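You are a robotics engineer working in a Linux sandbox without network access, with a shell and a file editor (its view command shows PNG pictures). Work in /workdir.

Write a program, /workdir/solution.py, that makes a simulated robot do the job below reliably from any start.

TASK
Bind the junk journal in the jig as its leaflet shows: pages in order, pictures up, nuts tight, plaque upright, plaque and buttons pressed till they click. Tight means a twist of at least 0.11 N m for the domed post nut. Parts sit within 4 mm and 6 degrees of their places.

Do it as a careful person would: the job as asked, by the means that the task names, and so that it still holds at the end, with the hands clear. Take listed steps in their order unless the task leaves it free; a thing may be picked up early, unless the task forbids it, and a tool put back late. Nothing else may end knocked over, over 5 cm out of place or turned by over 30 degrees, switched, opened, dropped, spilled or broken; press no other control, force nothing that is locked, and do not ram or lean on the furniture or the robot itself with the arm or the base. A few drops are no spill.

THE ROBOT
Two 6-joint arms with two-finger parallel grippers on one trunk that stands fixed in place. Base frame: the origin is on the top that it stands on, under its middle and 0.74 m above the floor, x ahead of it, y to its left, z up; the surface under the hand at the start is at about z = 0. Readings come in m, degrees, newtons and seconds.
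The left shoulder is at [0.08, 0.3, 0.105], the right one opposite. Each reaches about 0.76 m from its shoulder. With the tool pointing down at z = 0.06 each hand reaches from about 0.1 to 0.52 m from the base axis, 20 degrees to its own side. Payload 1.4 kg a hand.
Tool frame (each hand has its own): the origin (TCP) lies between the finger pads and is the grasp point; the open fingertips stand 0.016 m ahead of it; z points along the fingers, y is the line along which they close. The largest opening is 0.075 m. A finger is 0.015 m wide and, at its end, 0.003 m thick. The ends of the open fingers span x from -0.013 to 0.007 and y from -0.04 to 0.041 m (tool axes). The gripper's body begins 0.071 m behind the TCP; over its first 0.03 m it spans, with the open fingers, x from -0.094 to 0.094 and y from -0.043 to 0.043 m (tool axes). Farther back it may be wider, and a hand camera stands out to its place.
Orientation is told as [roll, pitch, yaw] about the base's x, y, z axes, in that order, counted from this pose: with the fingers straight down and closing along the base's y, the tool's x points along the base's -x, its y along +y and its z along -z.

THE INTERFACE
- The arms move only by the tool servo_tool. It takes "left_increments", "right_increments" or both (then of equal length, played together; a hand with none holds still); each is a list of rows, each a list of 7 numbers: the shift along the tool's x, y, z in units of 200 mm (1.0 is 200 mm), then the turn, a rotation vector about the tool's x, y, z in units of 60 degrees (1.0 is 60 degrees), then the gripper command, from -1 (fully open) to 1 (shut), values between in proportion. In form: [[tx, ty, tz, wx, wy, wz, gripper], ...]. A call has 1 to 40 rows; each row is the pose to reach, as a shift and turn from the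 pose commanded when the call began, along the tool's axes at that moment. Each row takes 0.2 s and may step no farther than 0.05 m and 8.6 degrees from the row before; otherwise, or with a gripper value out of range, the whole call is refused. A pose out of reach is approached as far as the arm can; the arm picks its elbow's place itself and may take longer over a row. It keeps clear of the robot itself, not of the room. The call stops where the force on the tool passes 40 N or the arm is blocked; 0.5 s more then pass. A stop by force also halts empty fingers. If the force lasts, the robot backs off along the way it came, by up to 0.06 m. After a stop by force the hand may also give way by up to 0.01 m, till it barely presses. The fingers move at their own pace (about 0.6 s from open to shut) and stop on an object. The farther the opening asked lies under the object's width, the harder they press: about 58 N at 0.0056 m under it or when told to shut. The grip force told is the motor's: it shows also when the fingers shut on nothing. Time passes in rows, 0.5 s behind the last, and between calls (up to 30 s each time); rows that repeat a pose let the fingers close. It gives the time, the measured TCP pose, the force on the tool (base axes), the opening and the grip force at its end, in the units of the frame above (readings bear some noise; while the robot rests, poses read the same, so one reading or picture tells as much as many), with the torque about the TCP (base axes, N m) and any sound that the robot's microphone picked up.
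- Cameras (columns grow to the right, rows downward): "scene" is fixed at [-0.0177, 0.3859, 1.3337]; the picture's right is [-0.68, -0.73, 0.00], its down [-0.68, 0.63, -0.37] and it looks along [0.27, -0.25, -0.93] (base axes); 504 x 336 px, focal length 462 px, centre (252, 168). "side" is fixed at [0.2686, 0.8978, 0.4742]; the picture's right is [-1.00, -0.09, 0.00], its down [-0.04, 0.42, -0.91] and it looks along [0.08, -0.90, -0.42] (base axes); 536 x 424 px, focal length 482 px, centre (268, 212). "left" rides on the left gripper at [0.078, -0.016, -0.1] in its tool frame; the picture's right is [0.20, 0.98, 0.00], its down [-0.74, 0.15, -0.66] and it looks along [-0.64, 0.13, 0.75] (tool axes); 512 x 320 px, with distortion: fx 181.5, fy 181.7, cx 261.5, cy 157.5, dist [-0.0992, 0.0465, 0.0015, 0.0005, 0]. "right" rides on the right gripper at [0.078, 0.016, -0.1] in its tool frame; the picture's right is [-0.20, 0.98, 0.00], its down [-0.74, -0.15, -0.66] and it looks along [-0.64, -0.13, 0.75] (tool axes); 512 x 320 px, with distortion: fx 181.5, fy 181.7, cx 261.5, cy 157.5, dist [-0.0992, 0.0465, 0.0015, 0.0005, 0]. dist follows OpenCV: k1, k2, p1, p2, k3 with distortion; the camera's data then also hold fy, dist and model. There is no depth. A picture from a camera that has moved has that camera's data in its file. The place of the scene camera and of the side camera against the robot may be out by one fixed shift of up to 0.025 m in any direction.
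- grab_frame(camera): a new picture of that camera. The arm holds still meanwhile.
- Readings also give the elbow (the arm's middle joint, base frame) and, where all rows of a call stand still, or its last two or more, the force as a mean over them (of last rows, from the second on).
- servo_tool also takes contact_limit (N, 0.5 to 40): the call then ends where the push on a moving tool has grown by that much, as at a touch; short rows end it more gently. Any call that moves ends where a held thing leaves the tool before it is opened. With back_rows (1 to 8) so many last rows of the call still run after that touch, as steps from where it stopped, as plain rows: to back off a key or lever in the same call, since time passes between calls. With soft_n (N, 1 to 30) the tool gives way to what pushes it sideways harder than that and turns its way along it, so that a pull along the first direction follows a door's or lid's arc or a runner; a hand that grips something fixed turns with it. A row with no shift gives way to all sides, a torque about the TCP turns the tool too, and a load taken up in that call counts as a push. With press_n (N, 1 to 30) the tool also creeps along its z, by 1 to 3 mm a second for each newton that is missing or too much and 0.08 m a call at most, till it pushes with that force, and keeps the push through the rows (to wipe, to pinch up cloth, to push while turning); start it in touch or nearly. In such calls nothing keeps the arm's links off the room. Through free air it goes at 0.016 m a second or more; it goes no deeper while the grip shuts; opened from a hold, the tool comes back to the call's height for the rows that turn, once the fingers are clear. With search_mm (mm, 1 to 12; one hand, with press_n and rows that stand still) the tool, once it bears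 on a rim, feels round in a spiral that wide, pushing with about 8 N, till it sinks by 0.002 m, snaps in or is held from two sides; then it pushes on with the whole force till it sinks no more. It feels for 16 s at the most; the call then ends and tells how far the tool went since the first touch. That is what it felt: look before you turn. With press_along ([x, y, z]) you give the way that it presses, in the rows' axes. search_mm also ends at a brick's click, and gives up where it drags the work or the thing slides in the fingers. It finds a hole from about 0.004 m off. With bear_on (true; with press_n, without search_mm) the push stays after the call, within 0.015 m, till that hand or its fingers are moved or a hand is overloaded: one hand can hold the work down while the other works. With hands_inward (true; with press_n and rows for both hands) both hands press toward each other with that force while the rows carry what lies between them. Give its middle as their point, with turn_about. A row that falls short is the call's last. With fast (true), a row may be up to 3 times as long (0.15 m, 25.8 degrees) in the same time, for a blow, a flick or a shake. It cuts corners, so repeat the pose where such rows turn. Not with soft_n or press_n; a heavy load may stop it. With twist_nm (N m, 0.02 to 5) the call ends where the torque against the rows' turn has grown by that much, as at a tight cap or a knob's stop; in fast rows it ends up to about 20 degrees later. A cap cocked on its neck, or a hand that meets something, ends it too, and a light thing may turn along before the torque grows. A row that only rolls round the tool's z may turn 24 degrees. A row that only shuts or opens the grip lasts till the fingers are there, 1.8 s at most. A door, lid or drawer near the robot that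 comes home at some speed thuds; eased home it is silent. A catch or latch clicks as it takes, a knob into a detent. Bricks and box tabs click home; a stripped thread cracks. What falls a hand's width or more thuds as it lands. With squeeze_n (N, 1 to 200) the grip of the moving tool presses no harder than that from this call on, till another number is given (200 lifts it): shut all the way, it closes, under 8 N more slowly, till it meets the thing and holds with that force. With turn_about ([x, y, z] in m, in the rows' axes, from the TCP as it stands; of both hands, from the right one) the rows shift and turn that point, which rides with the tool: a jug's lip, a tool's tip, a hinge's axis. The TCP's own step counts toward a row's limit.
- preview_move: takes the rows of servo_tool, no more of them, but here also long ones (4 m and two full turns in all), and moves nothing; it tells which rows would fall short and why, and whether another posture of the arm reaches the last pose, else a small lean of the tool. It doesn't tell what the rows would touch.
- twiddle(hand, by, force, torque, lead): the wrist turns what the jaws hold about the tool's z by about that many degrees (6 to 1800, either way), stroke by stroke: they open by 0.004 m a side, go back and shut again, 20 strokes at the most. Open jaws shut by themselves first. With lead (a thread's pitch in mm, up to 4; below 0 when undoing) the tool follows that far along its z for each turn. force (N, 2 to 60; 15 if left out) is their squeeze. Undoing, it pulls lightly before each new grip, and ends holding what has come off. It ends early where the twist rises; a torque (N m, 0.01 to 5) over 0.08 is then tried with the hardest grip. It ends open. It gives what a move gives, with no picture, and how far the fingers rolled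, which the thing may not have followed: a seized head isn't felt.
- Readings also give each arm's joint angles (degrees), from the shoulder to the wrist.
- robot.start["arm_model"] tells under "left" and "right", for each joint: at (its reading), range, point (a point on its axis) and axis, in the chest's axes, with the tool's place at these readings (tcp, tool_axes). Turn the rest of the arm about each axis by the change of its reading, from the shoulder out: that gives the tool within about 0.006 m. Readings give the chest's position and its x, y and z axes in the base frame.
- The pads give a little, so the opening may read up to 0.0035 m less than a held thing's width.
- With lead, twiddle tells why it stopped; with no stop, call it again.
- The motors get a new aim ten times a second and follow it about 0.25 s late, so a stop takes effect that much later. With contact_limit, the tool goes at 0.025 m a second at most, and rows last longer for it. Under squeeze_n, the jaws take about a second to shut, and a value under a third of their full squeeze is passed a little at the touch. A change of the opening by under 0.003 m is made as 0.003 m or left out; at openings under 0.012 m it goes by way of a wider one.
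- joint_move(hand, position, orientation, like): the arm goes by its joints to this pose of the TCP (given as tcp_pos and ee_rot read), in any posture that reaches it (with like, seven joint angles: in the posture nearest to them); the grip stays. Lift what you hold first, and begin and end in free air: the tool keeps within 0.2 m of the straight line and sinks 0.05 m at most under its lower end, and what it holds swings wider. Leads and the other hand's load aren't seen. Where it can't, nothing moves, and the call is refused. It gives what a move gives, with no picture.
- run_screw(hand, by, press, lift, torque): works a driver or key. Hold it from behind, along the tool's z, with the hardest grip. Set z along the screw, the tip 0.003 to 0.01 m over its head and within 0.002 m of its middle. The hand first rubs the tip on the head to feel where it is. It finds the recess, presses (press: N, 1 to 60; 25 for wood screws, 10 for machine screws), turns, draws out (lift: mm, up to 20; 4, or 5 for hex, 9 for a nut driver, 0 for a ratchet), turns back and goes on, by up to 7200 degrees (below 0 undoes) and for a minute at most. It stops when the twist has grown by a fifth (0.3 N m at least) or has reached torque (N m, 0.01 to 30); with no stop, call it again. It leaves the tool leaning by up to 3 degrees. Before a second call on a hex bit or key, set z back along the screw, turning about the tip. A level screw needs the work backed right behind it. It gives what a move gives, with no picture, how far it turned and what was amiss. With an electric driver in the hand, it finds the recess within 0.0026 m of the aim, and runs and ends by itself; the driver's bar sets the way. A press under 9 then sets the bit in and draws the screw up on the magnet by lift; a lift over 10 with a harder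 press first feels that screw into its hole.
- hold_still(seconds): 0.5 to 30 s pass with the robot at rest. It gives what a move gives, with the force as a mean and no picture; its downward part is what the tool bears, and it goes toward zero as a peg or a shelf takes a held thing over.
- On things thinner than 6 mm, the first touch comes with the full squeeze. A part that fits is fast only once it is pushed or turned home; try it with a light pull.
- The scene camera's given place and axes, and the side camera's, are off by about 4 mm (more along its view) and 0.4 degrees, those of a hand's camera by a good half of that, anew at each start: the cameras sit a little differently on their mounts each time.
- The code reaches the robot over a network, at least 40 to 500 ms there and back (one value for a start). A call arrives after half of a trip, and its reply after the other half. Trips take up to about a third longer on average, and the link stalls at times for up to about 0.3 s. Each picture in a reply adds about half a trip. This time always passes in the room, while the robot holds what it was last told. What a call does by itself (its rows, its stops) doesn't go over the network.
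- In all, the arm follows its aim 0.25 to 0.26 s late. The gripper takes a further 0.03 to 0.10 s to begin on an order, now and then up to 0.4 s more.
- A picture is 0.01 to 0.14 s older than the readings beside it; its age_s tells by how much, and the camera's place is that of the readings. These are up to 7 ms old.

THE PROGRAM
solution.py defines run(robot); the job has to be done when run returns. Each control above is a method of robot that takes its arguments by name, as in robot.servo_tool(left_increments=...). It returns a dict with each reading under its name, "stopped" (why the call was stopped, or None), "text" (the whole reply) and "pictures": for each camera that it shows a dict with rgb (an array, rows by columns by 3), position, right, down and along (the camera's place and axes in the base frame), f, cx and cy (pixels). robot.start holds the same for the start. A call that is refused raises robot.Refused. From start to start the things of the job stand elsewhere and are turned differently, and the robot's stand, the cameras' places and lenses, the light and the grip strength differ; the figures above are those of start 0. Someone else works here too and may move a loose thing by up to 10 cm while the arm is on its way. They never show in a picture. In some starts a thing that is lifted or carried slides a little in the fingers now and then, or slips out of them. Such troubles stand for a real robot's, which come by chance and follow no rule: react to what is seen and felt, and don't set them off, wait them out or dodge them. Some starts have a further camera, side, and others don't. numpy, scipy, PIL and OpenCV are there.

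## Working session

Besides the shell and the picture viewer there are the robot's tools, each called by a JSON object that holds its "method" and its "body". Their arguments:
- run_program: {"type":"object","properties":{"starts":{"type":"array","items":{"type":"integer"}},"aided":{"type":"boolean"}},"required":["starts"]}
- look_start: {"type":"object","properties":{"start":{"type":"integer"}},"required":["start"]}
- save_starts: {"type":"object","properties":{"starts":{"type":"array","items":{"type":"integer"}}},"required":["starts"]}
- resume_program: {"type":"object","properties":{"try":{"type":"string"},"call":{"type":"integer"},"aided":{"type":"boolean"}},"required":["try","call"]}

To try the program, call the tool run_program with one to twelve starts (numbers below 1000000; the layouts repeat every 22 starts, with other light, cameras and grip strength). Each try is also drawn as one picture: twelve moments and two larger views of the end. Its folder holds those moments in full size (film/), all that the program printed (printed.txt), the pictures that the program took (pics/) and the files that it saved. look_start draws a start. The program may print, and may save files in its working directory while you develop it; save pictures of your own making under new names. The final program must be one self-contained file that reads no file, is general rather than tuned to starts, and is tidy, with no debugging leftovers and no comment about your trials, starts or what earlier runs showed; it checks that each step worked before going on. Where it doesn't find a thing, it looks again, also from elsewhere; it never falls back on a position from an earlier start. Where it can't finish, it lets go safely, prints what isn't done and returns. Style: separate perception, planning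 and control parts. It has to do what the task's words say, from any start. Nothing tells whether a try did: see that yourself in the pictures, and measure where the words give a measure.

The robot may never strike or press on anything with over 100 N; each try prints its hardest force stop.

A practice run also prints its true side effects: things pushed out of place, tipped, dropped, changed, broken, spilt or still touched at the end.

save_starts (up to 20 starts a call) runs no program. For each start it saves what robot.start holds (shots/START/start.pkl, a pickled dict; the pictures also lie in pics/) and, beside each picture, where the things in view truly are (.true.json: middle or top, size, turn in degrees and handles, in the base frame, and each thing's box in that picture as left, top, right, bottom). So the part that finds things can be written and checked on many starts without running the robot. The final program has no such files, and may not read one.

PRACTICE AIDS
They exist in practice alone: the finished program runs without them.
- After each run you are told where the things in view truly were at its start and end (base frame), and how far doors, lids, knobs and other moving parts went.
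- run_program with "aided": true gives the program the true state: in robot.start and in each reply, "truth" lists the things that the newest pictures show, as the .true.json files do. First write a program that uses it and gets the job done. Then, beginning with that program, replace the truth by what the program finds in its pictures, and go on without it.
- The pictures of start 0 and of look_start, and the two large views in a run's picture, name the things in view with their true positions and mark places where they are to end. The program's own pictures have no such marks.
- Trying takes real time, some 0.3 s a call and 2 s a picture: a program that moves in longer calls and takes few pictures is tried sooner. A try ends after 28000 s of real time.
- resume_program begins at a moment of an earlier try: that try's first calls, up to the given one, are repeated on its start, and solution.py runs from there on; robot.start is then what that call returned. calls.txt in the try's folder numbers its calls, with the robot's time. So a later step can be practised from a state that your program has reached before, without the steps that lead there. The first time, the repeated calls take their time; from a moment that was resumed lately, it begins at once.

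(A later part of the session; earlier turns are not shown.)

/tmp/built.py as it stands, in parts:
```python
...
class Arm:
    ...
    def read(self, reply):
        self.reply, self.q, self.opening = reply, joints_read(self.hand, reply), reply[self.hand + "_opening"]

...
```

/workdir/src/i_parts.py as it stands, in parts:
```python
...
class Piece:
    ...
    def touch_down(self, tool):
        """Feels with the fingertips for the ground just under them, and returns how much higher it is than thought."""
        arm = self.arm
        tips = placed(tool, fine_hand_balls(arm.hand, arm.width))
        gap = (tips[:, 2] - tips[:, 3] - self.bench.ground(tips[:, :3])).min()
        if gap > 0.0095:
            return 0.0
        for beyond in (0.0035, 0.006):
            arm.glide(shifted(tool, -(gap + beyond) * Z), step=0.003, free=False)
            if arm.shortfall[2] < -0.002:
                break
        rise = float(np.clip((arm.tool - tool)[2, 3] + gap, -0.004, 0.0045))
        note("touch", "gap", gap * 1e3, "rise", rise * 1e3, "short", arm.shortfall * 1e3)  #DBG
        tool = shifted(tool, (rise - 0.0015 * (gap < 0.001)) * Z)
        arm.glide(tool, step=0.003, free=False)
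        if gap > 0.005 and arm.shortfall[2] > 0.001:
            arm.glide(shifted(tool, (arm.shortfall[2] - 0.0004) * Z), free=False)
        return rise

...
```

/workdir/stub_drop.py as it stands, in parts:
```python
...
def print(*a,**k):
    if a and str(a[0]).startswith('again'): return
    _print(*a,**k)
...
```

{"method": "run_program", "body": {"starts": [139,138,133,123,120,141,125], "aided": true}}

```text
start 139: the program ran to its end; ended at 192 s after 87 calls; force stops 0; side effects: none; picture: runs/045_start139/film.png
truly, at the start (base frame, m): blue card page middle [0.343, -0.487, 0.098], turned -80.0 degrees; ledger page middle [0.192, -0.514, 0.074], turned -80.0 degrees; red card page middle [0.419, -0.474, 0.11], turned -80.0 degrees; green card page middle [0.293, -0.496, 0.09], turned -80.0 degrees; ledger page middle [0.218, -0.509, 0.078], turned -80.0 degrees; pink card page middle [0.393, -0.478, 0.106], turned -80.0 degrees; ledger page middle [0.243, -0.505, 0.082], turned -80.0 degrees; yellow card page middle [0.318, -0.492, 0.094], turned -80.0 degrees; purple card page middle [0.368, -0.483, 0.102], turned -80.0 degrees; ledger page middle [0.268, -0.5, 0.086], turned -80.0 degrees; front cover middle [0.443, -0.47, 0.117], turned -80.0 degrees; spine strip middle [0.397, -0.051, 0.018], turned -96.0 degrees; brass washer middle [0.429, -0.135, 0.018], turned 84.0 degrees; brass washer middle [0.384, -0.13, 0.018], turned 84.0 degrees; domed post nut middle [0.464, -0.345, 0.009], turned -11.0 degrees; snap button middle [0.177, -0.286, 0.004], turned -16.0 degrees
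truly, at the end (base frame, m): blue card page middle [0.343, -0.487, 0.098], turned -80.0 degrees; ledger page middle [0.192, -0.514, 0.074], turned -80.0 degrees; red card page middle [0.419, -0.474, 0.11], turned -80.0 degrees; green card page middle [0.293, -0.496, 0.09], turned -80.0 degrees; ledger page middle [0.218, -0.509, 0.078], turned -80.0 degrees; pink card page middle [0.393, -0.478, 0.106], turned -80.0 degrees; ledger page middle [0.243, -0.505, 0.082], turned -80.0 degrees; yellow card page middle [0.318, -0.492, 0.094], turned -80.0 degrees; purple card page middle [0.368, -0.483, 0.102], turned -80.0 degrees; ledger page middle [0.268, -0.5, 0.086], turned -80.0 degrees; front cover middle [0.443, -0.47, 0.117], turned -80.0 degrees; spine strip middle [0.397, -0.051, 0.018], turned -96.0 degrees; brass washer middle [0.431, -0.108, 0.009], turned 83.0 degrees; brass washer middle [0.387, -0.103, 0.009], turned 83.0 degrees; domed post nut middle [0.464, -0.345, 0.009], turned -11.0 degrees; snap button middle [0.177, -0.286, 0.004], turned -16.0 degrees
r rise 2.0 believed 1.5 TRUE 3 tilt 0 | free tip err 2.7, touching reads 2.2 short -7.2
r rise 2.0 believed 2.0 TRUE 2 tilt 0 | free tip err 1.9, touching reads 2.1 short -7.1
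calls 87 t 191.8 cpu 28

start 138: the program ran to its end; ended at 224 s after 86 calls; force stops 0; side effects: none; picture: runs/045_start138/film.png
truly, at the start (base frame, m): blue card page middle [0.283, -0.532, 0.098], turned -68.0 degrees; ledger page middle [0.141, -0.589, 0.074], turned -68.0 degrees; red card page middle [0.354, -0.503, 0.11], turned -68.0 degrees; green card page middle [0.236, -0.551, 0.09], turned -68.0 degrees; ledger page middle [0.165, -0.579, 0.078], turned -68.0 degrees; pink card page middle [0.33, -0.512, 0.106], turned -68.0 degrees; ledger page middle [0.188, -0.57, 0.082], turned -68.0 degrees; yellow card page middle [0.259, -0.541, 0.094], turned -68.0 degrees; purple card page middle [0.307, -0.522, 0.102], turned -68.0 degrees; ledger page middle [0.212, -0.56, 0.086], turned -68.0 degrees; front cover middle [0.377, -0.494, 0.117], turned -68.0 degrees; spine strip middle [0.42, -0.019, 0.018], turned -91.0 degrees; brass washer middle [0.459, -0.1, 0.018], turned 89.0 degrees; brass washer middle [0.414, -0.099, 0.018], turned 89.0 degrees; domed post nut middle [0.332, -0.171, 0.009], turned -166.0 degrees; snap button middle [0.263, -0.406, 0.004], turned -62.0 degrees
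truly, at the end (base frame, m): blue card page middle [0.283, -0.532, 0.098], turned -68.0 degrees; ledger page middle [0.141, -0.589, 0.074], turned -68.0 degrees; red card page middle [0.354, -0.503, 0.11], turned -68.0 degrees; green card page middle [0.236, -0.551, 0.09], turned -68.0 degrees; ledger page middle [0.165, -0.579, 0.078], turned -68.0 degrees; pink card page middle [0.33, -0.512, 0.106], turned -68.0 degrees; ledger page middle [0.188, -0.57, 0.082], turned -68.0 degrees; yellow card page middle [0.259, -0.541, 0.094], turned -68.0 degrees; purple card page middle [0.307, -0.522, 0.102], turned -68.0 degrees; ledger page middle [0.212, -0.56, 0.086], turned -68.0 degrees; front cover middle [0.377, -0.494, 0.117], turned -68.0 degrees; spine strip middle [0.421, -0.018, 0.018], turned -91.0 degrees; brass washer middle [0.458, -0.072, 0.009], turned 89.0 degrees; brass washer middle [0.415, -0.07, 0.009], turned 82.0 degrees; domed post nut middle [0.332, -0.171, 0.009], turned -166.0 degrees; snap button middle [0.263, -0.406, 0.004], turned -62.0 degrees
r rise 1.5 believed -0.8 TRUE 1 tilt 0 | free tip err 3.5, touching reads 2.6 short -7.6
r rise 1.2 believed 1.2 TRUE 2 tilt 1 | free tip err 2.6, touching reads 1.5 short -6.5
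calls 86 t 223.7 cpu 28

start 133: the program ran to its end; ended at 228 s after 87 calls; force stops 0; side effects: none; picture: runs/045_start133/film.png
truly, at the start (base frame, m): blue card page middle [0.373, -0.212, 0.098], turned -83.0 degrees; ledger page middle [0.222, -0.233, 0.074], turned -83.0 degrees; red card page middle [0.449, -0.203, 0.11], turned -83.0 degrees; green card page middle [0.323, -0.218, 0.09], turned -83.0 degrees; ledger page middle [0.247, -0.228, 0.078], turned -83.0 degrees; pink card page middle [0.424, -0.206, 0.106], turned -83.0 degrees; ledger page middle [0.267, -0.225, 0.082], turned -83.0 degrees; yellow card page middle [0.348, -0.214, 0.094], turned -83.0 degrees; purple card page middle [0.399, -0.209, 0.102], turned -83.0 degrees; ledger page middle [0.298, -0.224, 0.086], turned -83.0 degrees; front cover middle [0.467, -0.198, 0.117], turned -82.0 degrees; spine strip middle [0.31, 0.275, 0.018], turned -90.0 degrees; brass washer middle [0.35, 0.195, 0.018], turned 90.0 degrees; brass washer middle [0.305, 0.195, 0.018], turned 90.0 degrees; domed post nut middle [0.389, 0.128, 0.009], turned 15.0 degrees; snap button middle [0.091, 0.093, 0.004], turned -178.0 degrees
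truly, at the end (base frame, m): blue card page middle [0.373, -0.212, 0.098], turned -83.0 degrees; ledger page middle [0.222, -0.233, 0.074], turned -83.0 degrees; red card page middle [0.449, -0.203, 0.11], turned -83.0 degrees; green card page middle [0.323, -0.218, 0.09], turned -83.0 degrees; ledger page middle [0.247, -0.228, 0.078], turned -83.0 degrees; pink card page middle [0.424, -0.206, 0.106], turned -83.0 degrees; ledger page middle [0.267, -0.225, 0.082], turned -83.0 degrees; yellow card page middle [0.348, -0.214, 0.094], turned -83.0 degrees; purple card page middle [0.399, -0.209, 0.102], turned -83.0 degrees; ledger page middle [0.298, -0.224, 0.086], turned -83.0 degrees; front cover middle [0.467, -0.198, 0.117], turned -82.0 degrees; spine strip middle [0.31, 0.275, 0.018], turned -90.0 degrees; brass washer middle [0.349, 0.224, 0.009], turned 90.0 degrees; brass washer middle [0.303, 0.223, 0.009], turned 90.0 degrees; domed post nut middle [0.389, 0.128, 0.009], turned 15.0 degrees; snap button middle [0.091, 0.093, 0.004], turned -178.0 degrees
l rise 0.6 believed 0.9 TRUE 2 tilt 0 | free tip err 1.8, touching reads 0.8 short -5.8
l rise 0.6 believed 1.7 TRUE 2 tilt 0 | free tip err 0.7, touching reads 0.6 short -5.7
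calls 87 t 228.3 cpu 30

start 123: the program ran to its end; ended at 216 s after 88 calls; force stops 0; side effects: none; picture: runs/045_start123/film.png
truly, at the start (base frame, m): blue card page middle [0.294, -0.16, 0.098], turned -85.0 degrees; ledger page middle [0.142, -0.172, 0.074], turned -85.0 degrees; red card page middle [0.37, -0.154, 0.11], turned -85.0 degrees; green card page middle [0.243, -0.164, 0.09], turned -85.0 degrees; ledger page middle [0.167, -0.17, 0.078], turned -85.0 degrees; pink card page middle [0.345, -0.156, 0.106], turned -85.0 degrees; ledger page middle [0.192, -0.168, 0.082], turned -85.0 degrees; yellow card page middle [0.269, -0.162, 0.094], turned -85.0 degrees; purple card page middle [0.319, -0.158, 0.102], turned -85.0 degrees; ledger page middle [0.218, -0.166, 0.086], turned -85.0 degrees; front cover middle [0.395, -0.152, 0.117], turned -85.0 degrees; spine strip middle [0.346, 0.291, 0.018], turned -77.0 degrees; brass washer middle [0.403, 0.223, 0.018], turned 103.0 degrees; brass washer middle [0.359, 0.212, 0.018], turned 103.0 degrees; domed post nut middle [0.466, 0.06, 0.009], turned -151.0 degrees; snap button middle [0.422, 0.248, 0.012], turned -52.0 degrees
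truly, at the end (base frame, m): blue card page middle [0.294, -0.16, 0.098], turned -85.0 degrees; ledger page middle [0.142, -0.172, 0.074], turned -85.0 degrees; red card page middle [0.37, -0.154, 0.11], turned -85.0 degrees; green card page middle [0.243, -0.164, 0.09], turned -85.0 degrees; ledger page middle [0.167, -0.17, 0.078], turned -85.0 degrees; pink card page middle [0.345, -0.156, 0.106], turned -85.0 degrees; ledger page middle [0.192, -0.168, 0.082], turned -85.0 degrees; yellow card page middle [0.269, -0.162, 0.094], turned -85.0 degrees; purple card page middle [0.319, -0.158, 0.102], turned -85.0 degrees; ledger page middle [0.218, -0.166, 0.086], turned -85.0 degrees; front cover middle [0.395, -0.152, 0.117], turned -85.0 degrees; spine strip middle [0.346, 0.291, 0.018], turned -77.0 degrees; brass washer middle [0.397, 0.249, 0.009], turned 104.0 degrees; brass washer middle [0.351, 0.24, 0.009], turned 104.0 degrees; domed post nut middle [0.466, 0.06, 0.009], turned -151.0 degrees; snap button middle [0.445, 0.249, 0.008], turned -56.0 degrees
l rise 0.9 believed 2.0 TRUE 3 tilt 0 | free tip err 1.8, touching reads 0.9 short -5.9
l rise 0.5 believed 2.3 TRUE 2 tilt 0 | free tip err 0.1, touching reads 0.5 short -5.5
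calls 88 t 215.5 cpu 28

start 120: the program ran to its end; ended at 189 s after 86 calls; force stops 0; side effects: none; picture: runs/045_start120/film.png
truly, at the start (base frame, m): blue card page middle [0.335, -0.074, 0.098], turned -67.0 degrees; ledger page middle [0.194, -0.133, 0.074], turned -67.0 degrees; red card page middle [0.405, -0.044, 0.11], turned -67.0 degrees; green card page middle [0.288, -0.093, 0.09], turned -67.0 degrees; ledger page middle [0.217, -0.123, 0.078], turned -67.0 degrees; pink card page middle [0.382, -0.054, 0.106], turned -67.0 degrees; ledger page middle [0.241, -0.113, 0.082], turned -67.0 degrees; yellow card page middle [0.311, -0.083, 0.094], turned -67.0 degrees; purple card page middle [0.358, -0.064, 0.102], turned -67.0 degrees; ledger page middle [0.264, -0.103, 0.086], turned -67.0 degrees; front cover middle [0.428, -0.035, 0.117], turned -67.0 degrees; spine strip middle [0.368, 0.292, 0.018], turned -95.0 degrees; brass washer middle [0.401, 0.209, 0.018], turned 85.0 degrees; brass washer middle [0.356, 0.213, 0.018], turned 85.0 degrees; domed post nut middle [0.442, 0.387, 0.009], turned -137.0 degrees; snap button middle [0.158, 0.3, 0.004], turned -112.0 degrees
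truly, at the end (base frame, m): blue card page middle [0.335, -0.074, 0.098], turned -67.0 degrees; ledger page middle [0.194, -0.133, 0.074], turned -67.0 degrees; red card page middle [0.405, -0.044, 0.11], turned -67.0 degrees; green card page middle [0.288, -0.093, 0.09], turned -67.0 degrees; ledger page middle [0.217, -0.123, 0.078], turned -67.0 degrees; pink card page middle [0.382, -0.054, 0.106], turned -67.0 degrees; ledger page middle [0.241, -0.113, 0.082], turned -67.0 degrees; yellow card page middle [0.311, -0.083, 0.094], turned -67.0 degrees; purple card page middle [0.358, -0.064, 0.102], turned -67.0 degrees; ledger page middle [0.264, -0.103, 0.086], turned -67.0 degrees; front cover middle [0.428, -0.035, 0.117], turned -67.0 degrees; spine strip middle [0.367, 0.293, 0.018], turned -95.0 degrees; brass washer middle [0.403, 0.239, 0.009], turned 85.0 degrees; brass washer middle [0.357, 0.242, 0.009], turned 85.0 degrees; domed post nut middle [0.442, 0.387, 0.009], turned -137.0 degrees; snap button middle [0.158, 0.3, 0.004], turned -112.0 degrees
l rise -1.0 believed 3.3 TRUE 3 tilt 0 | free tip err -1.0, touching reads -1.1 short -3.9
l rise -0.9 believed 2.8 TRUE 2 tilt 0 | free tip err -1.4, touching reads -1.2 short -3.8
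calls 86 t 189.2 cpu 28

start 141: the program ran to its end; ended at 178 s after 86 calls; force stops 0; side effects: none; picture: runs/045_start141/film.png
truly, at the start (base frame, m): blue card page middle [0.365, -0.1, 0.098], turned -109.0 degrees; ledger page middle [0.22, -0.05, 0.074], turned -109.0 degrees; red card page middle [0.437, -0.125, 0.11], turned -109.0 degrees; green card page middle [0.317, -0.084, 0.09], turned -109.0 degrees; ledger page middle [0.244, -0.059, 0.078], turned -109.0 degrees; pink card page middle [0.413, -0.117, 0.106], turned -109.0 degrees; ledger page middle [0.269, -0.067, 0.082], turned -109.0 degrees; yellow card page middle [0.341, -0.092, 0.094], turned -109.0 degrees; purple card page middle [0.389, -0.108, 0.102], turned -109.0 degrees; ledger page middle [0.293, -0.075, 0.086], turned -109.0 degrees; front cover middle [0.46, -0.133, 0.117], turned -109.0 degrees; spine strip middle [0.41, 0.375, 0.018], turned -90.0 degrees; brass washer middle [0.45, 0.295, 0.018], turned 90.0 degrees; brass washer middle [0.405, 0.295, 0.018], turned 90.0 degrees; domed post nut middle [0.148, 0.162, 0.009], turned -121.0 degrees; snap button middle [0.168, 0.116, 0.004], turned -74.0 degrees
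truly, at the end (base frame, m): blue card page middle [0.365, -0.1, 0.098], turned -109.0 degrees; ledger page middle [0.22, -0.05, 0.074], turned -109.0 degrees; red card page middle [0.437, -0.125, 0.11], turned -109.0 degrees; green card page middle [0.317, -0.084, 0.09], turned -109.0 degrees; ledger page middle [0.244, -0.059, 0.078], turned -109.0 degrees; pink card page middle [0.413, -0.117, 0.106], turned -109.0 degrees; ledger page middle [0.269, -0.067, 0.082], turned -109.0 degrees; yellow card page middle [0.341, -0.092, 0.094], turned -109.0 degrees; purple card page middle [0.389, -0.108, 0.102], turned -109.0 degrees; ledger page middle [0.293, -0.075, 0.086], turned -109.0 degrees; front cover middle [0.46, -0.133, 0.117], turned -109.0 degrees; spine strip middle [0.411, 0.375, 0.018], turned -90.0 degrees; brass washer middle [0.452, 0.324, 0.009], turned 90.0 degrees; brass washer middle [0.406, 0.321, 0.009], turned 90.0 degrees; domed post nut middle [0.148, 0.162, 0.009], turned -121.0 degrees; snap button middle [0.168, 0.116, 0.004], turned -74.0 degrees
l rise 0.4 believed 2.7 TRUE 3 tilt 0 | free tip err 0.8, touching reads 0.4 short -5.4
l rise 0.1 believed 2.2 TRUE 2 tilt 0 | free tip err -0.1, touching reads 0.4 short -5.4
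calls 86 t 177.6 cpu 27

start 125: the program ran to its end; ended at 182 s after 88 calls; force stops 0; side effects: none; picture: runs/045_start125/film.png
truly, at the start (base frame, m): blue card page middle [0.37, -0.511, 0.098], turned -88.0 degrees; ledger page middle [0.217, -0.515, 0.074], turned -88.0 degrees; red card page middle [0.447, -0.508, 0.11], turned -88.0 degrees; green card page middle [0.319, -0.512, 0.09], turned -88.0 degrees; ledger page middle [0.243, -0.515, 0.078], turned -88.0 degrees; pink card page middle [0.421, -0.509, 0.106], turned -88.0 degrees; ledger page middle [0.268, -0.514, 0.082], turned -88.0 degrees; yellow card page middle [0.345, -0.512, 0.094], turned -88.0 degrees; purple card page middle [0.396, -0.51, 0.102], turned -88.0 degrees; ledger page middle [0.294, -0.513, 0.086], turned -88.0 degrees; front cover middle [0.471, -0.508, 0.117], turned -88.0 degrees; spine strip middle [0.417, -0.059, 0.018], turned -100.0 degrees; brass washer middle [0.442, -0.145, 0.018], turned 80.0 degrees; brass washer middle [0.398, -0.137, 0.018], turned 80.0 degrees; domed post nut middle [0.187, -0.06, 0.009], turned 100.0 degrees; snap button middle [0.108, -0.024, 0.004], turned -147.0 degrees
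truly, at the end (base frame, m): blue card page middle [0.37, -0.511, 0.098], turned -88.0 degrees; ledger page middle [0.217, -0.515, 0.074], turned -88.0 degrees; red card page middle [0.447, -0.508, 0.11], turned -88.0 degrees; green card page middle [0.319, -0.512, 0.09], turned -88.0 degrees; ledger page middle [0.243, -0.515, 0.078], turned -88.0 degrees; pink card page middle [0.421, -0.509, 0.106], turned -88.0 degrees; ledger page middle [0.268, -0.514, 0.082], turned -88.0 degrees; yellow card page middle [0.345, -0.512, 0.094], turned -88.0 degrees; purple card page middle [0.396, -0.51, 0.102], turned -88.0 degrees; ledger page middle [0.294, -0.513, 0.086], turned -88.0 degrees; front cover middle [0.471, -0.508, 0.117], turned -88.0 degrees; spine strip middle [0.415, -0.059, 0.018], turned -100.0 degrees; brass washer middle [0.448, -0.119, 0.009], turned 78.0 degrees; brass washer middle [0.402, -0.111, 0.009], turned 81.0 degrees; domed post nut middle [0.187, -0.06, 0.009], turned 100.0 degrees; snap button middle [0.108, -0.024, 0.004], turned -147.0 degrees
r rise 0.4 believed 2.4 TRUE 2 tilt 0 | free tip err 0.4, touching reads 0.9 short -5.9
r rise 0.5 believed 1.5 TRUE 2 tilt 0 | free tip err 1.0, touching reads 1.4 short -6.4
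calls 88 t 182.2 cpu 27
```

```bash
cd /workdir && cp /tmp/solution_042.py solution.py
```

```text
(no output)
```

```bash
cd /workdir && python - <<'E'
def rep(f,a,b):
    s=open(f).read();assert s.count(a)==1,(f,a,s.count(a));open(f,'w').write(s.replace(a,b))
rep('src/i_parts.py','''        """Feels with the fingertips for the ground just under them, and returns how much higher it is than thought."""''','''        """Feels for the ground under the fingertips, sets their height by it, and returns how much higher it is than thought."""''')
E
python build.py /tmp/built.py; python unused.py; python build.py; diff /tmp/solution_042.py solution.py; awk 'length>128' solution.py | wc -l; grep -nE "DBG|open\(|pickle|note\(|show\(" solution.py; timeout 500 python dry.py 3 2>&1 | tail -5
```

```text
3088 lines
def run 3070
arg hit eye
lines 3088 >120: 49 >132: 0 129
3088 lines
1740c1740
< TIP_DEPTHS = {"strip": 0.005, "washer": 0.0035, "nut": 0.006, "button": 0.002, "plaque": 0.0025}
---
> TIP_DEPTHS = {"strip": 0.005, "washer": 0.0025, "nut": 0.006, "button": 0.002, "plaque": 0.0025}
2020c2020,2021
<     for stance, tips in ((np.eye(3), np.arange(-20, 21, 5)), (part.T[:3, :3], np.zeros(1))):
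---
>     upright, as_it_lay = (np.eye(3), np.arange(-20, 21, 5)), (part.T[:3, :3], np.zeros(1))
>     for highest, (stance, tips) in itertools.product((0.005, 0.012), (upright, as_it_lay)):
2030c2031
<                 if drop < 0.005:
---
>                 if drop < highest:
2910c2911
<         """Feels with the fingertips for the ground just under them, and returns how much higher it is than thought."""
---
>         """Feels for the ground under the fingertips, sets their height by it, and returns how much higher it is than thought."""
2914c2915
<         if gap > 0.008:
---
>         if gap > 0.0095:
2921c2922,2925
<         arm.glide(shifted(tool, (rise - 0.0015 * (gap < 0.001)) * Z), step=0.003, free=False)
---
>         tool = shifted(tool, (rise - 0.0015 * (gap < 0.001)) * Z)
>         arm.glide(tool, step=0.003, free=False)
>         if gap > 0.005 and arm.shortfall[2] > 0.001:
>             arm.glide(shifted(tool, (arm.shortfall[2] - 0.0004) * Z), free=False)
1
The journal is bound.
```

```bash
cd /workdir && sed -i 's/"""Feels for the ground under the fingertips, sets their height by it, and returns how much higher it is than thought."""/"""Feels for the ground under the fingertips, sets their height by it, and returns how far it is above its belief."""/' src/i_parts.py && sed -i 's/sets their height by it, and returns how far it is above its belief\./sets their height by it, and tells how much higher it is than thought./' src/i_parts.py && python build.py && awk 'length>128' solution.py | wc -l; cp solution.py /tmp/solution_046.py; rm -rf /tmp/src_046; cp -r src /tmp/src_046; python -c "import solution; print(solution.run)"
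```

```text
3088 lines
0
<function run at 0x7f9e0eb244a0>
```

{"method": "run_program", "body": {"starts": [154,155,156,157,158,159,160,161,162,163,164,167]}}

```text
start 154: the program ran to its end; ended at 2137 s after 887 calls; force stops 0; side effects: none; picture: runs/046_start154/film.png
truly, at the start (base frame, m): blue card page middle [0.396, -0.116, 0.098], turned -90.0 degrees; ledger page middle [0.243, -0.117, 0.074], turned -90.0 degrees; red card page middle [0.472, -0.116, 0.11], turned -90.0 degrees; green card page middle [0.345, -0.116, 0.09], turned -90.0 degrees; ledger page middle [0.268, -0.117, 0.078], turned -90.0 degrees; pink card page middle [0.447, -0.116, 0.106], turned -90.0 degrees; ledger page middle [0.294, -0.117, 0.082], turned -90.0 degrees; yellow card page middle [0.37, -0.116, 0.094], turned -90.0 degrees; purple card page middle [0.421, -0.116, 0.102], turned -90.0 degrees; ledger page middle [0.319, -0.117, 0.086], turned -90.0 degrees; front cover middle [0.496, -0.115, 0.117], turned -90.0 degrees; spine strip middle [0.41, 0.375, 0.018], turned -90.0 degrees; brass washer middle [0.45, 0.295, 0.018], turned 90.0 degrees; brass washer middle [0.405, 0.295, 0.018], turned 90.0 degrees; domed post nut middle [0.438, 0.44, 0.009], turned 126.0 degrees; snap button middle [0.284, 0.063, 0.004], turned -160.0 degrees
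truly, at the end (base frame, m): blue card page middle [0.319, 0.143, 0.044], turned -90.0 degrees; ledger page middle [0.319, 0.143, 0.045], turned -90.0 degrees; red card page middle [0.319, 0.143, 0.046], turned -90.0 degrees; green card page middle [0.319, 0.143, 0.047], turned -90.0 degrees; ledger page middle [0.319, 0.143, 0.048], turned -90.0 degrees; pink card page middle [0.319, 0.143, 0.049], turned -90.0 degrees; ledger page middle [0.319, 0.143, 0.05], turned -90.0 degrees; yellow card page middle [0.32, 0.142, 0.051], turned -90.0 degrees; purple card page middle [0.32, 0.142, 0.052], turned -90.0 degrees; ledger page middle [0.32, 0.142, 0.053], turned -90.0 degrees; front cover middle [0.321, 0.14, 0.057], turned -90.0 degrees; spine strip middle [0.32, 0.178, 0.06], turned -90.0 degrees; brass washer middle [0.28, 0.178, 0.063], turned 149.0 degrees; brass washer middle [0.36, 0.178, 0.063], turned 104.0 degrees; domed post nut middle [0.28, 0.178, 0.072], turned -179.0 degrees; snap button middle [0.281, 0.131, 0.062], turned -100.0 degrees
again, because the fingers missed the button
The journal is bound.

start 155: the program ran to its end; ended at 2837 s after 1062 calls; force stops 0; side effects: none; picture: runs/046_start155/film.png
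truly, at the start (base frame, m): blue card page middle [0.374, -0.212, 0.098], turned -83.0 degrees; ledger page middle [0.222, -0.233, 0.074], turned -83.0 degrees; red card page middle [0.45, -0.203, 0.11], turned -83.0 degrees; green card page middle [0.323, -0.219, 0.09], turned -83.0 degrees; ledger page middle [0.247, -0.228, 0.078], turned -83.0 degrees; pink card page middle [0.424, -0.206, 0.106], turned -83.0 degrees; ledger page middle [0.267, -0.225, 0.082], turned -83.0 degrees; yellow card page middle [0.348, -0.214, 0.094], turned -83.0 degrees; purple card page middle [0.399, -0.209, 0.102], turned -83.0 degrees; ledger page middle [0.298, -0.224, 0.086], turned -83.0 degrees; front cover middle [0.467, -0.198, 0.117], turned -82.0 degrees; spine strip middle [0.31, 0.275, 0.018], turned -90.0 degrees; brass washer middle [0.35, 0.195, 0.018], turned 90.0 degrees; brass washer middle [0.305, 0.195, 0.018], turned 90.0 degrees; domed post nut middle [0.389, 0.128, 0.009], turned 15.0 degrees; snap button middle [0.091, 0.093, 0.004], turned -178.0 degrees
truly, at the end (base frame, m): blue card page middle [0.221, 0.043, 0.044], turned -90.0 degrees; ledger page middle [0.22, 0.043, 0.045], turned -90.0 degrees; red card page middle [0.22, 0.043, 0.046], turned -90.0 degrees; green card page middle [0.22, 0.043, 0.047], turned -90.0 degrees; ledger page middle [0.22, 0.043, 0.048], turned -90.0 degrees; pink card page middle [0.221, 0.043, 0.049], turned -90.0 degrees; ledger page middle [0.22, 0.043, 0.05], turned -90.0 degrees; yellow card page middle [0.22, 0.043, 0.051], turned -90.0 degrees; purple card page middle [0.22, 0.043, 0.052], turned -91.0 degrees; ledger page middle [0.22, 0.043, 0.053], turned -91.0 degrees; front cover middle [0.22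, 0.041, 0.057], turned -90.0 degrees; spine strip middle [0.22, 0.079, 0.06], turned -91.0 degrees; brass washer middle [0.181, 0.078, 0.063], turned 119.0 degrees; brass washer middle [0.261, 0.079, 0.063], turned 141.0 degrees; domed post nut middle [0.261, 0.079, 0.072], turned 52.0 degrees; snap button middle [0.18, 0.031, 0.062], turned -163.0 degrees
again, because the cover sheet isn't where it was
The journal is bound.

start 156: the program ran to its end; ended at 2102 s after 904 calls; force stops 0; side effects: none; picture: runs/046_start156/film.png
truly, at the start (base frame, m): blue card page middle [0.349, -0.134, 0.098], turned -92.0 degrees; ledger page middle [0.196, -0.129, 0.074], turned -92.0 degrees; red card page middle [0.426, -0.137, 0.11], turned -92.0 degrees; green card page middle [0.298, -0.132, 0.09], turned -92.0 degrees; ledger page middle [0.222, -0.129, 0.078], turned -92.0 degrees; pink card page middle [0.4, -0.136, 0.106], turned -92.0 degrees; ledger page middle [0.247, -0.13, 0.082], turned -92.0 degrees; yellow card page middle [0.324, -0.133, 0.094], turned -92.0 degrees; purple card page middle [0.375, -0.135, 0.102], turned -92.0 degrees; ledger page middle [0.273, -0.131, 0.086], turned -92.0 degrees; front cover middle [0.45, -0.138, 0.117], turned -92.0 degrees; spine strip middle [0.406, 0.37, 0.018], turned -90.0 degrees; brass washer middle [0.446, 0.29, 0.018], turned 90.0 degrees; brass washer middle [0.401, 0.29, 0.018], turned 90.0 degrees; domed post nut middle [0.275, 0.413, 0.01], turned 178.0 degrees; snap button middle [0.469, 0.105, 0.004], turned 117.0 degrees
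truly, at the end (base frame, m): blue card page middle [0.321, 0.143, 0.044], turned -90.0 degrees; ledger page middle [0.321, 0.143, 0.045], turned -90.0 degrees; red card page middle [0.321, 0.143, 0.046], turned -90.0 degrees; green card page middle [0.321, 0.143, 0.047], turned -90.0 degrees; ledger page middle [0.321, 0.143, 0.048], turned -90.0 degrees; pink card page middle [0.321, 0.143, 0.049], turned -90.0 degrees; ledger page middle [0.321, 0.143, 0.05], turned -90.0 degrees; yellow card page middle [0.321, 0.143, 0.051], turned -90.0 degrees; purple card page middle [0.321, 0.143, 0.052], turned -90.0 degrees; ledger page middle [0.321, 0.143, 0.053], turned -90.0 degrees; front cover middle [0.321, 0.141, 0.057], turned -90.0 degrees; spine strip middle [0.321, 0.179, 0.06], turned -90.0 degrees; domed post nut middle [0.361, 0.178, 0.072], turned 119.0 degrees; snap button middle [0.281, 0.131, 0.062], turned -122.0 degrees; domed post nut middle [0.281, 0.178, 0.072], turned -164.0 degrees; snap button middle [0.313, 0.131, 0.062], turned 55.0 degrees
The journal is bound.

start 157: the program ran to its end; ended at 2148 s after 926 calls; force stops 0; side effects: none; picture: runs/046_start157/film.png
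truly, at the start (base frame, m): blue card page middle [0.344, -0.137, 0.098], turned -72.0 degrees; ledger page middle [0.198, -0.184, 0.074], turned -72.0 degrees; red card page middle [0.417, -0.114, 0.11], turned -72.0 degrees; green card page middle [0.296, -0.153, 0.09], turned -72.0 degrees; ledger page middle [0.223, -0.176, 0.078], turned -72.0 degrees; pink card page middle [0.393, -0.122, 0.106], turned -72.0 degrees; ledger page middle [0.247, -0.168, 0.082], turned -72.0 degrees; yellow card page middle [0.32, -0.145, 0.094], turned -72.0 degrees; purple card page middle [0.369, -0.13, 0.102], turned -72.0 degrees; ledger page middle [0.271, -0.161, 0.086], turned -72.0 degrees; front cover middle [0.44, -0.107, 0.117], turned -72.0 degrees; spine strip middle [0.409, 0.343, 0.018], turned -99.0 degrees; brass washer middle [0.436, 0.258, 0.018], turned 81.0 degrees; brass washer middle [0.392, 0.265, 0.018], turned 81.0 degrees; domed post nut middle [0.459, 0.072, 0.009], turned 170.0 degrees; snap button middle [0.162, 0.076, 0.004], turned -50.0 degrees
truly, at the end (base frame, m): blue card page middle [0.319, 0.142, 0.044], turned -90.0 degrees; ledger page middle [0.319, 0.142, 0.045], turned -90.0 degrees; green card page middle [0.319, 0.142, 0.047], turned -90.0 degrees; ledger page middle [0.319, 0.142, 0.048], turned -90.0 degrees; pink card page middle [0.319, 0.142, 0.049], turned -90.0 degrees; ledger page middle [0.319, 0.143, 0.05], turned -90.0 degrees; yellow card page middle [0.32, 0.143, 0.051], turned -90.0 degrees; purple card page middle [0.319, 0.143, 0.052], turned -90.0 degrees; ledger page middle [0.319, 0.142, 0.053], turned -90.0 degrees; front cover middle [0.32, 0.14, 0.057], turned -90.0 degrees; spine strip middle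 [0.32, 0.178, 0.06], turned -90.0 degrees; brass washer middle [0.279, 0.178, 0.063], turned 140.0 degrees; brass washer middle [0.36, 0.179, 0.063], turned 158.0 degrees; domed post nut middle [0.28, 0.179, 0.072], turned 74.0 degrees; snap button middle [0.312, 0.13, 0.062], turned 23.0 degrees; domed post nut middle [0.36, 0.179, 0.072], turned 57.0 degrees
The journal is bound.

start 158: the program ran to its end; ended at 1953 s after 799 calls; force stops 0; side effects: none; picture: runs/046_start158/film.png
truly, at the start (base frame, m): blue card page middle [0.355, -0.171, 0.098], turned -114.0 degrees; ledger page middle [0.215, -0.108, 0.074], turned -114.0 degrees; red card page middle [0.425, -0.202, 0.11], turned -114.0 degrees; green card page middle [0.308, -0.15, 0.09], turned -114.0 degrees; ledger page middle [0.239, -0.118, 0.078], turned -114.0 degrees; pink card page middle [0.401, -0.192, 0.106], turned -114.0 degrees; ledger page middle [0.262, -0.129, 0.082], turned -114.0 degrees; yellow card page middle [0.332, -0.16, 0.094], turned -114.0 degrees; purple card page middle [0.378, -0.181, 0.102], turned -114.0 degrees; ledger page middle [0.285, -0.139, 0.086], turned -114.0 degrees; front cover middle [0.447, -0.213, 0.117], turned -114.0 degrees; spine strip middle [0.36, 0.325, 0.018], turned -90.0 degrees; brass washer middle [0.4, 0.245, 0.018], turned 90.0 degrees; brass washer middle [0.355, 0.245, 0.018], turned 90.0 degrees; domed post nut middle [0.366, 0.186, 0.009], turned 64.0 degrees; snap button middle [0.328, 0.199, 0.009], turned -10.0 degrees
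truly, at the end (base frame, m): blue card page middle [0.269, 0.093, 0.044], turned -90.0 degrees; ledger page middle [0.269, 0.093, 0.045], turned -90.0 degrees; red card page middle [0.269, 0.093, 0.046], turned -90.0 degrees; green card page middle [0.269, 0.093, 0.047], turned -90.0 degrees; ledger page middle [0.27, 0.093, 0.048], turned -90.0 degrees; pink card page middle [0.27, 0.093, 0.049], turned -90.0 degrees; ledger page middle [0.27, 0.093, 0.05], turned -90.0 degrees; yellow card page middle [0.269, 0.093, 0.051], turned -90.0 degrees; purple card page middle [0.269, 0.093, 0.052], turned -90.0 degrees; ledger page middle [0.27, 0.092, 0.053], turned -89.0 degrees; front cover middle [0.27, 0.091, 0.057], turned -90.0 degrees; spine strip middle [0.27, 0.129, 0.06], turned -90.0 degrees; brass washer middle [0.229, 0.128, 0.063], turned 134.0 degrees; brass washer middle [0.31, 0.129, 0.063], turned 148.0 degrees; domed post nut middle [0.309, 0.129, 0.072], turned 80.0 degrees; snap button middle [0.262, 0.081, 0.062], turned -117.0 degrees
again, because the place is out of the left arm's reach
The journal is bound.

start 159: the program ran to its end; ended at 2407 s after 884 calls; force stops 0; side effects: none; picture: runs/046_start159/film.png
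truly, at the start (base frame, m): blue card page middle [0.321, -0.106, 0.098], turned -70.0 degrees; ledger page middle [0.178, -0.159, 0.074], turned -70.0 degrees; red card page middle [0.393, -0.08, 0.11], turned -70.0 degrees; green card page middle [0.274, -0.124, 0.09], turned -70.0 degrees; ledger page middle [0.202, -0.15, 0.078], turned -70.0 degrees; pink card page middle [0.369, -0.089, 0.106], turned -70.0 degrees; ledger page middle [0.226, -0.142, 0.082], turned -70.0 degrees; yellow card page middle [0.297, -0.115, 0.094], turned -70.0 degrees; purple card page middle [0.345, -0.097, 0.102], turned -70.0 degrees; ledger page middle [0.25, -0.133, 0.086], turned -70.0 degrees; front cover middle [0.416, -0.071, 0.117], turned -70.0 degrees; spine strip middle [0.364, 0.358, 0.018], turned -98.0 degrees; brass washer middle [0.393, 0.273, 0.018], turned 82.0 degrees; brass washer middle [0.349, 0.279, 0.018], turned 82.0 degrees; domed post nut middle [0.357, 0.24, 0.017], turned 151.0 degrees; snap button middle [0.351, 0.038, 0.004], turned 168.0 degrees
truly, at the end (base frame, m): blue card page middle [0.32, 0.143, 0.044], turned -90.0 degrees; ledger page middle [0.32, 0.143, 0.045], turned -90.0 degrees; red card page middle [0.32, 0.143, 0.046], turned -90.0 degrees; green card page middle [0.32, 0.143, 0.047], turned -90.0 degrees; ledger page middle [0.32, 0.143, 0.048], turned -90.0 degrees; pink card page middle [0.32, 0.143, 0.049], turned -90.0 degrees; ledger page middle [0.32, 0.143, 0.05], turned -90.0 degrees; yellow card page middle [0.32, 0.143, 0.051], turned -90.0 degrees; purple card page middle [0.32, 0.143, 0.052], turned -90.0 degrees; ledger page middle [0.32, 0.143, 0.053], turned -90.0 degrees; front cover middle [0.32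, 0.141, 0.057], turned -90.0 degrees; spine strip middle [0.32, 0.178, 0.06], turned -90.0 degrees; brass washer middle [0.281, 0.178, 0.063], turned 139.0 degrees; brass washer middle [0.36, 0.178, 0.063], turned 141.0 degrees; domed post nut middle [0.281, 0.179, 0.072], turned 128.0 degrees; snap button middle [0.312, 0.131, 0.062], turned 152.0 degrees
The journal is bound.

start 160: the program ran to its end; ended at 1976 s after 891 calls; force stops 0; side effects: none; picture: runs/046_start160/film.png
truly, at the start (base frame, m): blue card page middle [0.283, -0.532, 0.098], turned -68.0 degrees; ledger page middle [0.141, -0.589, 0.074], turned -68.0 degrees; red card page middle [0.354, -0.503, 0.11], turned -68.0 degrees; green card page middle [0.236, -0.551, 0.09], turned -68.0 degrees; ledger page middle [0.165, -0.579, 0.078], turned -68.0 degrees; pink card page middle [0.33, -0.512, 0.106], turned -68.0 degrees; ledger page middle [0.188, -0.57, 0.082], turned -68.0 degrees; yellow card page middle [0.259, -0.541, 0.094], turned -68.0 degrees; purple card page middle [0.307, -0.522, 0.102], turned -68.0 degrees; ledger page middle [0.212, -0.56, 0.086], turned -68.0 degrees; front cover middle [0.377, -0.494, 0.117], turned -68.0 degrees; spine strip middle [0.42, -0.019, 0.018], turned -91.0 degrees; brass washer middle [0.459, -0.1, 0.018], turned 89.0 degrees; domed post nut middle [0.332, -0.171, 0.009], turned -166.0 degrees; snap button middle [0.263, -0.406, 0.004], turned -62.0 degrees; domed post nut middle [0.172, -0.062, 0.009], turned -82.0 degrees
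truly, at the end (base frame, m): blue card page middle [0.32, -0.259, 0.044], turned -90.0 degrees; red card page middle [0.319, -0.259, 0.046], turned -90.0 degrees; green card page middle [0.319, -0.259, 0.047], turned -90.0 degrees; pink card page middle [0.319, -0.259, 0.049], turned -90.0 degrees; ledger page middle [0.319, -0.259, 0.05], turned -90.0 degrees; yellow card page middle [0.319, -0.259, 0.051], turned -90.0 degrees; purple card page middle [0.319, -0.259, 0.052], turned -90.0 degrees; ledger page middle [0.319, -0.259, 0.053], turned -90.0 degrees; front cover middle [0.32, -0.261, 0.057], turned -90.0 degrees; spine strip middle [0.319, -0.223, 0.06], turned -90.0 degrees; brass washer middle [0.359, -0.223, 0.063], turned 175.0 degrees; domed post nut middle [0.279, -0.223, 0.072], turned 157.0 degrees; snap button middle [0.312, -0.271, 0.062], turned -62.0 degrees; domed post nut middle [0.359, -0.223, 0.072], turned -32.0 degrees; snap button middle [0.28, -0.271, 0.062], turned 128.0 degrees; title plaque middle [0.348, -0.271, 0.062], turned -90.0 degrees
again, because the ledger sheet doesn't go onto the posts
The journal is bound.

start 161: the simulator could not run this start; take another

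start 162: the program ran to its end; ended at 2610 s after 945 calls; force stops 0; side effects: none; picture: runs/046_start162/film.png
truly, at the start (base frame, m): blue card page middle [0.357, -0.084, 0.098], turned -69.0 degrees; ledger page middle [0.214, -0.138, 0.074], turned -69.0 degrees; red card page middle [0.428, -0.057, 0.11], turned -69.0 degrees; green card page middle [0.309, -0.102, 0.09], turned -69.0 degrees; ledger page middle [0.237, -0.129, 0.078], turned -69.0 degrees; pink card page middle [0.404, -0.066, 0.106], turned -69.0 degrees; ledger page middle [0.261, -0.12, 0.082], turned -69.0 degrees; yellow card page middle [0.333, -0.093, 0.094], turned -69.0 degrees; purple card page middle [0.381, -0.075, 0.102], turned -69.0 degrees; ledger page middle [0.285, -0.111, 0.086], turned -69.0 degrees; front cover middle [0.451, -0.049, 0.117], turned -69.0 degrees; spine strip middle [0.41, 0.375, 0.018], turned -90.0 degrees; brass washer middle [0.45, 0.295, 0.018], turned 90.0 degrees; brass washer middle [0.405, 0.295, 0.018], turned 90.0 degrees; domed post nut middle [0.511, 0.317, 0.009], turned -113.0 degrees; snap button middle [0.224, 0.317, 0.004], turned 53.0 degrees
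truly, at the end (base frame, m): blue card page middle [0.32, 0.142, 0.044], turned -90.0 degrees; ledger page middle [0.32, 0.142, 0.045], turned -90.0 degrees; red card page middle [0.32, 0.142, 0.046], turned -90.0 degrees; green card page middle [0.319, 0.142, 0.047], turned -90.0 degrees; ledger page middle [0.319, 0.142, 0.048], turned -90.0 degrees; pink card page middle [0.319, 0.142, 0.049], turned -90.0 degrees; ledger page middle [0.319, 0.142, 0.05], turned -90.0 degrees; yellow card page middle [0.319, 0.142, 0.051], turned -90.0 degrees; purple card page middle [0.319, 0.143, 0.052], turned -90.0 degrees; ledger page middle [0.319, 0.143, 0.053], turned -90.0 degrees; front cover middle [0.319, 0.141, 0.057], turned -90.0 degrees; spine strip middle [0.319, 0.179, 0.06], turned -90.0 degrees; brass washer middle [0.28, 0.179, 0.063], turned -8.0 degrees; brass washer middle [0.36, 0.178, 0.063], turned 165.0 degrees; domed post nut middle [0.36, 0.178, 0.072], turned -158.0 degrees; snap button middle [0.311, 0.131, 0.062], turned -7.0 degrees
again, because the button isn't where it was
The journal is bound.

start 163: the program ran to its end; ended at 1976 s after 824 calls; force stops 0; side effects: none; picture: runs/046_start163/film.png
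truly, at the start (base frame, m): blue card page middle [0.365, -0.1, 0.098], turned -109.0 degrees; ledger page middle [0.22, -0.05, 0.074], turned -109.0 degrees; red card page middle [0.437, -0.125, 0.11], turned -109.0 degrees; green card page middle [0.317, -0.084, 0.09], turned -109.0 degrees; ledger page middle [0.244, -0.059, 0.078], turned -109.0 degrees; pink card page middle [0.413, -0.117, 0.106], turned -109.0 degrees; ledger page middle [0.269, -0.067, 0.082], turned -109.0 degrees; yellow card page middle [0.341, -0.092, 0.094], turned -109.0 degrees; purple card page middle [0.389, -0.108, 0.102], turned -109.0 degrees; ledger page middle [0.293, -0.075, 0.086], turned -109.0 degrees; front cover middle [0.46, -0.133, 0.117], turned -109.0 degrees; spine strip middle [0.41, 0.375, 0.018], turned -90.0 degrees; brass washer middle [0.45, 0.295, 0.018], turned 90.0 degrees; brass washer middle [0.405, 0.295, 0.018], turned 90.0 degrees; domed post nut middle [0.148, 0.162, 0.009], turned -121.0 degrees; snap button middle [0.168, 0.116, 0.004], turned -74.0 degrees
truly, at the end (base frame, m): blue card page middle [0.32, 0.142, 0.044], turned -90.0 degrees; ledger page middle [0.319, 0.142, 0.045], turned -90.0 degrees; red card page middle [0.319, 0.142, 0.046], turned -90.0 degrees; green card page middle [0.32, 0.142, 0.047], turned -90.0 degrees; ledger page middle [0.319, 0.142, 0.048], turned -91.0 degrees; pink card page middle [0.319, 0.142, 0.049], turned -90.0 degrees; ledger page middle [0.319, 0.142, 0.05], turned -90.0 degrees; yellow card page middle [0.319, 0.142, 0.051], turned -90.0 degrees; purple card page middle [0.319, 0.141, 0.052], turned -90.0 degrees; ledger page middle [0.32, 0.142, 0.053], turned -90.0 degrees; front cover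 middle [0.32, 0.14, 0.057], turned -90.0 degrees; spine strip middle [0.319, 0.178, 0.06], turned -90.0 degrees; brass washer middle [0.279, 0.178, 0.063], turned 149.0 degrees; brass washer middle [0.36, 0.177, 0.063], turned 166.0 degrees; domed post nut middle [0.36, 0.178, 0.072], turned -7.0 degrees; snap button middle [0.312, 0.13, 0.062], turned -15.0 degrees
The journal is bound.

start 164: the program ran to its end; ended at 2312 s after 884 calls; force stops 0; side effects: none; picture: runs/046_start164/film.png
truly, at the start (base frame, m): blue card page middle [0.335, -0.074, 0.098], turned -67.0 degrees; ledger page middle [0.194, -0.133, 0.074], turned -67.0 degrees; red card page middle [0.405, -0.044, 0.11], turned -67.0 degrees; green card page middle [0.288, -0.093, 0.09], turned -67.0 degrees; ledger page middle [0.217, -0.123, 0.078], turned -67.0 degrees; pink card page middle [0.382, -0.054, 0.106], turned -67.0 degrees; ledger page middle [0.241, -0.113, 0.082], turned -67.0 degrees; yellow card page middle [0.311, -0.083, 0.094], turned -67.0 degrees; purple card page middle [0.358, -0.064, 0.102], turned -67.0 degrees; ledger page middle [0.264, -0.103, 0.086], turned -67.0 degrees; front cover middle [0.428, -0.035, 0.117], turned -67.0 degrees; spine strip middle [0.368, 0.292, 0.018], turned -95.0 degrees; brass washer middle [0.401, 0.209, 0.018], turned 85.0 degrees; brass washer middle [0.356, 0.213, 0.018], turned 85.0 degrees; domed post nut middle [0.442, 0.387, 0.009], turned -137.0 degrees; snap button middle [0.158, 0.3, 0.004], turned -112.0 degrees
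truly, at the end (base frame, m): blue card page middle [0.27, 0.093, 0.044], turned -90.0 degrees; ledger page middle [0.269, 0.093, 0.045], turned -91.0 degrees; red card page middle [0.269, 0.093, 0.046], turned -91.0 degrees; green card page middle [0.269, 0.093, 0.047], turned -91.0 degrees; ledger page middle [0.27, 0.093, 0.048], turned -91.0 degrees; pink card page middle [0.27, 0.093, 0.049], turned -91.0 degrees; ledger page middle [0.269, 0.093, 0.05], turned -91.0 degrees; yellow card page middle [0.27, 0.092, 0.051], turned -91.0 degrees; purple card page middle [0.269, 0.093, 0.052], turned -91.0 degrees; ledger page middle [0.269, 0.093, 0.053], turned -91.0 degrees; front cover middle [0.27, 0.09, 0.057], turned -90.0 degrees; spine strip middle [0.271, 0.129, 0.06], turned -91.0 degrees; brass washer middle [0.23, 0.129, 0.063], turned 128.0 degrees; brass washer middle [0.311, 0.128, 0.063], turned 144.0 degrees; domed post nut middle [0.231, 0.128, 0.072], turned -98.0 degrees; snap button middle [0.23, 0.08, 0.062], turned 37.0 degrees
The journal is bound.

start 167: the program ran to its end; ended at 2487 s after 991 calls; force stops 0; side effects: none; picture: runs/046_start167/film.png
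truly, at the start (base frame, m): blue card page middle [0.294, -0.16, 0.098], turned -85.0 degrees; ledger page middle [0.142, -0.172, 0.074], turned -85.0 degrees; red card page middle [0.37, -0.154, 0.11], turned -85.0 degrees; green card page middle [0.243, -0.164, 0.09], turned -85.0 degrees; ledger page middle [0.167, -0.17, 0.078], turned -85.0 degrees; pink card page middle [0.345, -0.156, 0.106], turned -85.0 degrees; ledger page middle [0.192, -0.168, 0.082], turned -85.0 degrees; yellow card page middle [0.269, -0.162, 0.094], turned -85.0 degrees; purple card page middle [0.319, -0.158, 0.102], turned -85.0 degrees; ledger page middle [0.218, -0.166, 0.086], turned -85.0 degrees; front cover middle [0.395, -0.152, 0.117], turned -85.0 degrees; spine strip middle [0.346, 0.291, 0.018], turned -77.0 degrees; brass washer middle [0.403, 0.223, 0.018], turned 103.0 degrees; brass washer middle [0.359, 0.212, 0.018], turned 103.0 degrees; domed post nut middle [0.466, 0.06, 0.009], turned -151.0 degrees; snap button middle [0.422, 0.248, 0.012], turned -52.0 degrees
truly, at the end (base frame, m): blue card page middle [0.319, 0.042, 0.044], turned -90.0 degrees; ledger page middle [0.321, 0.042, 0.045], turned -90.0 degrees; red card page middle [0.319, 0.042, 0.046], turned -90.0 degrees; green card page middle [0.319, 0.042, 0.047], turned -90.0 degrees; ledger page middle [0.32, 0.041, 0.048], turned -90.0 degrees; pink card page middle [0.32, 0.042, 0.049], turned -90.0 degrees; ledger page middle [0.32, 0.042, 0.05], turned -90.0 degrees; yellow card page middle [0.32, 0.042, 0.051], turned -90.0 degrees; purple card page middle [0.32, 0.042, 0.052], turned -90.0 degrees; ledger page middle [0.32, 0.042, 0.053], turned -90.0 degrees; front cover middle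 [0.32, 0.04, 0.057], turned -90.0 degrees; spine strip middle [0.319, 0.077, 0.06], turned -89.0 degrees; brass washer middle [0.28, 0.077, 0.063], turned 156.0 degrees; brass washer middle [0.36, 0.077, 0.063], turned -152.0 degrees; domed post nut middle [0.36, 0.078, 0.072], turned -174.0 degrees; snap button middle [0.28, 0.029, 0.062], turned 158.0 degrees
The journal is bound.
```

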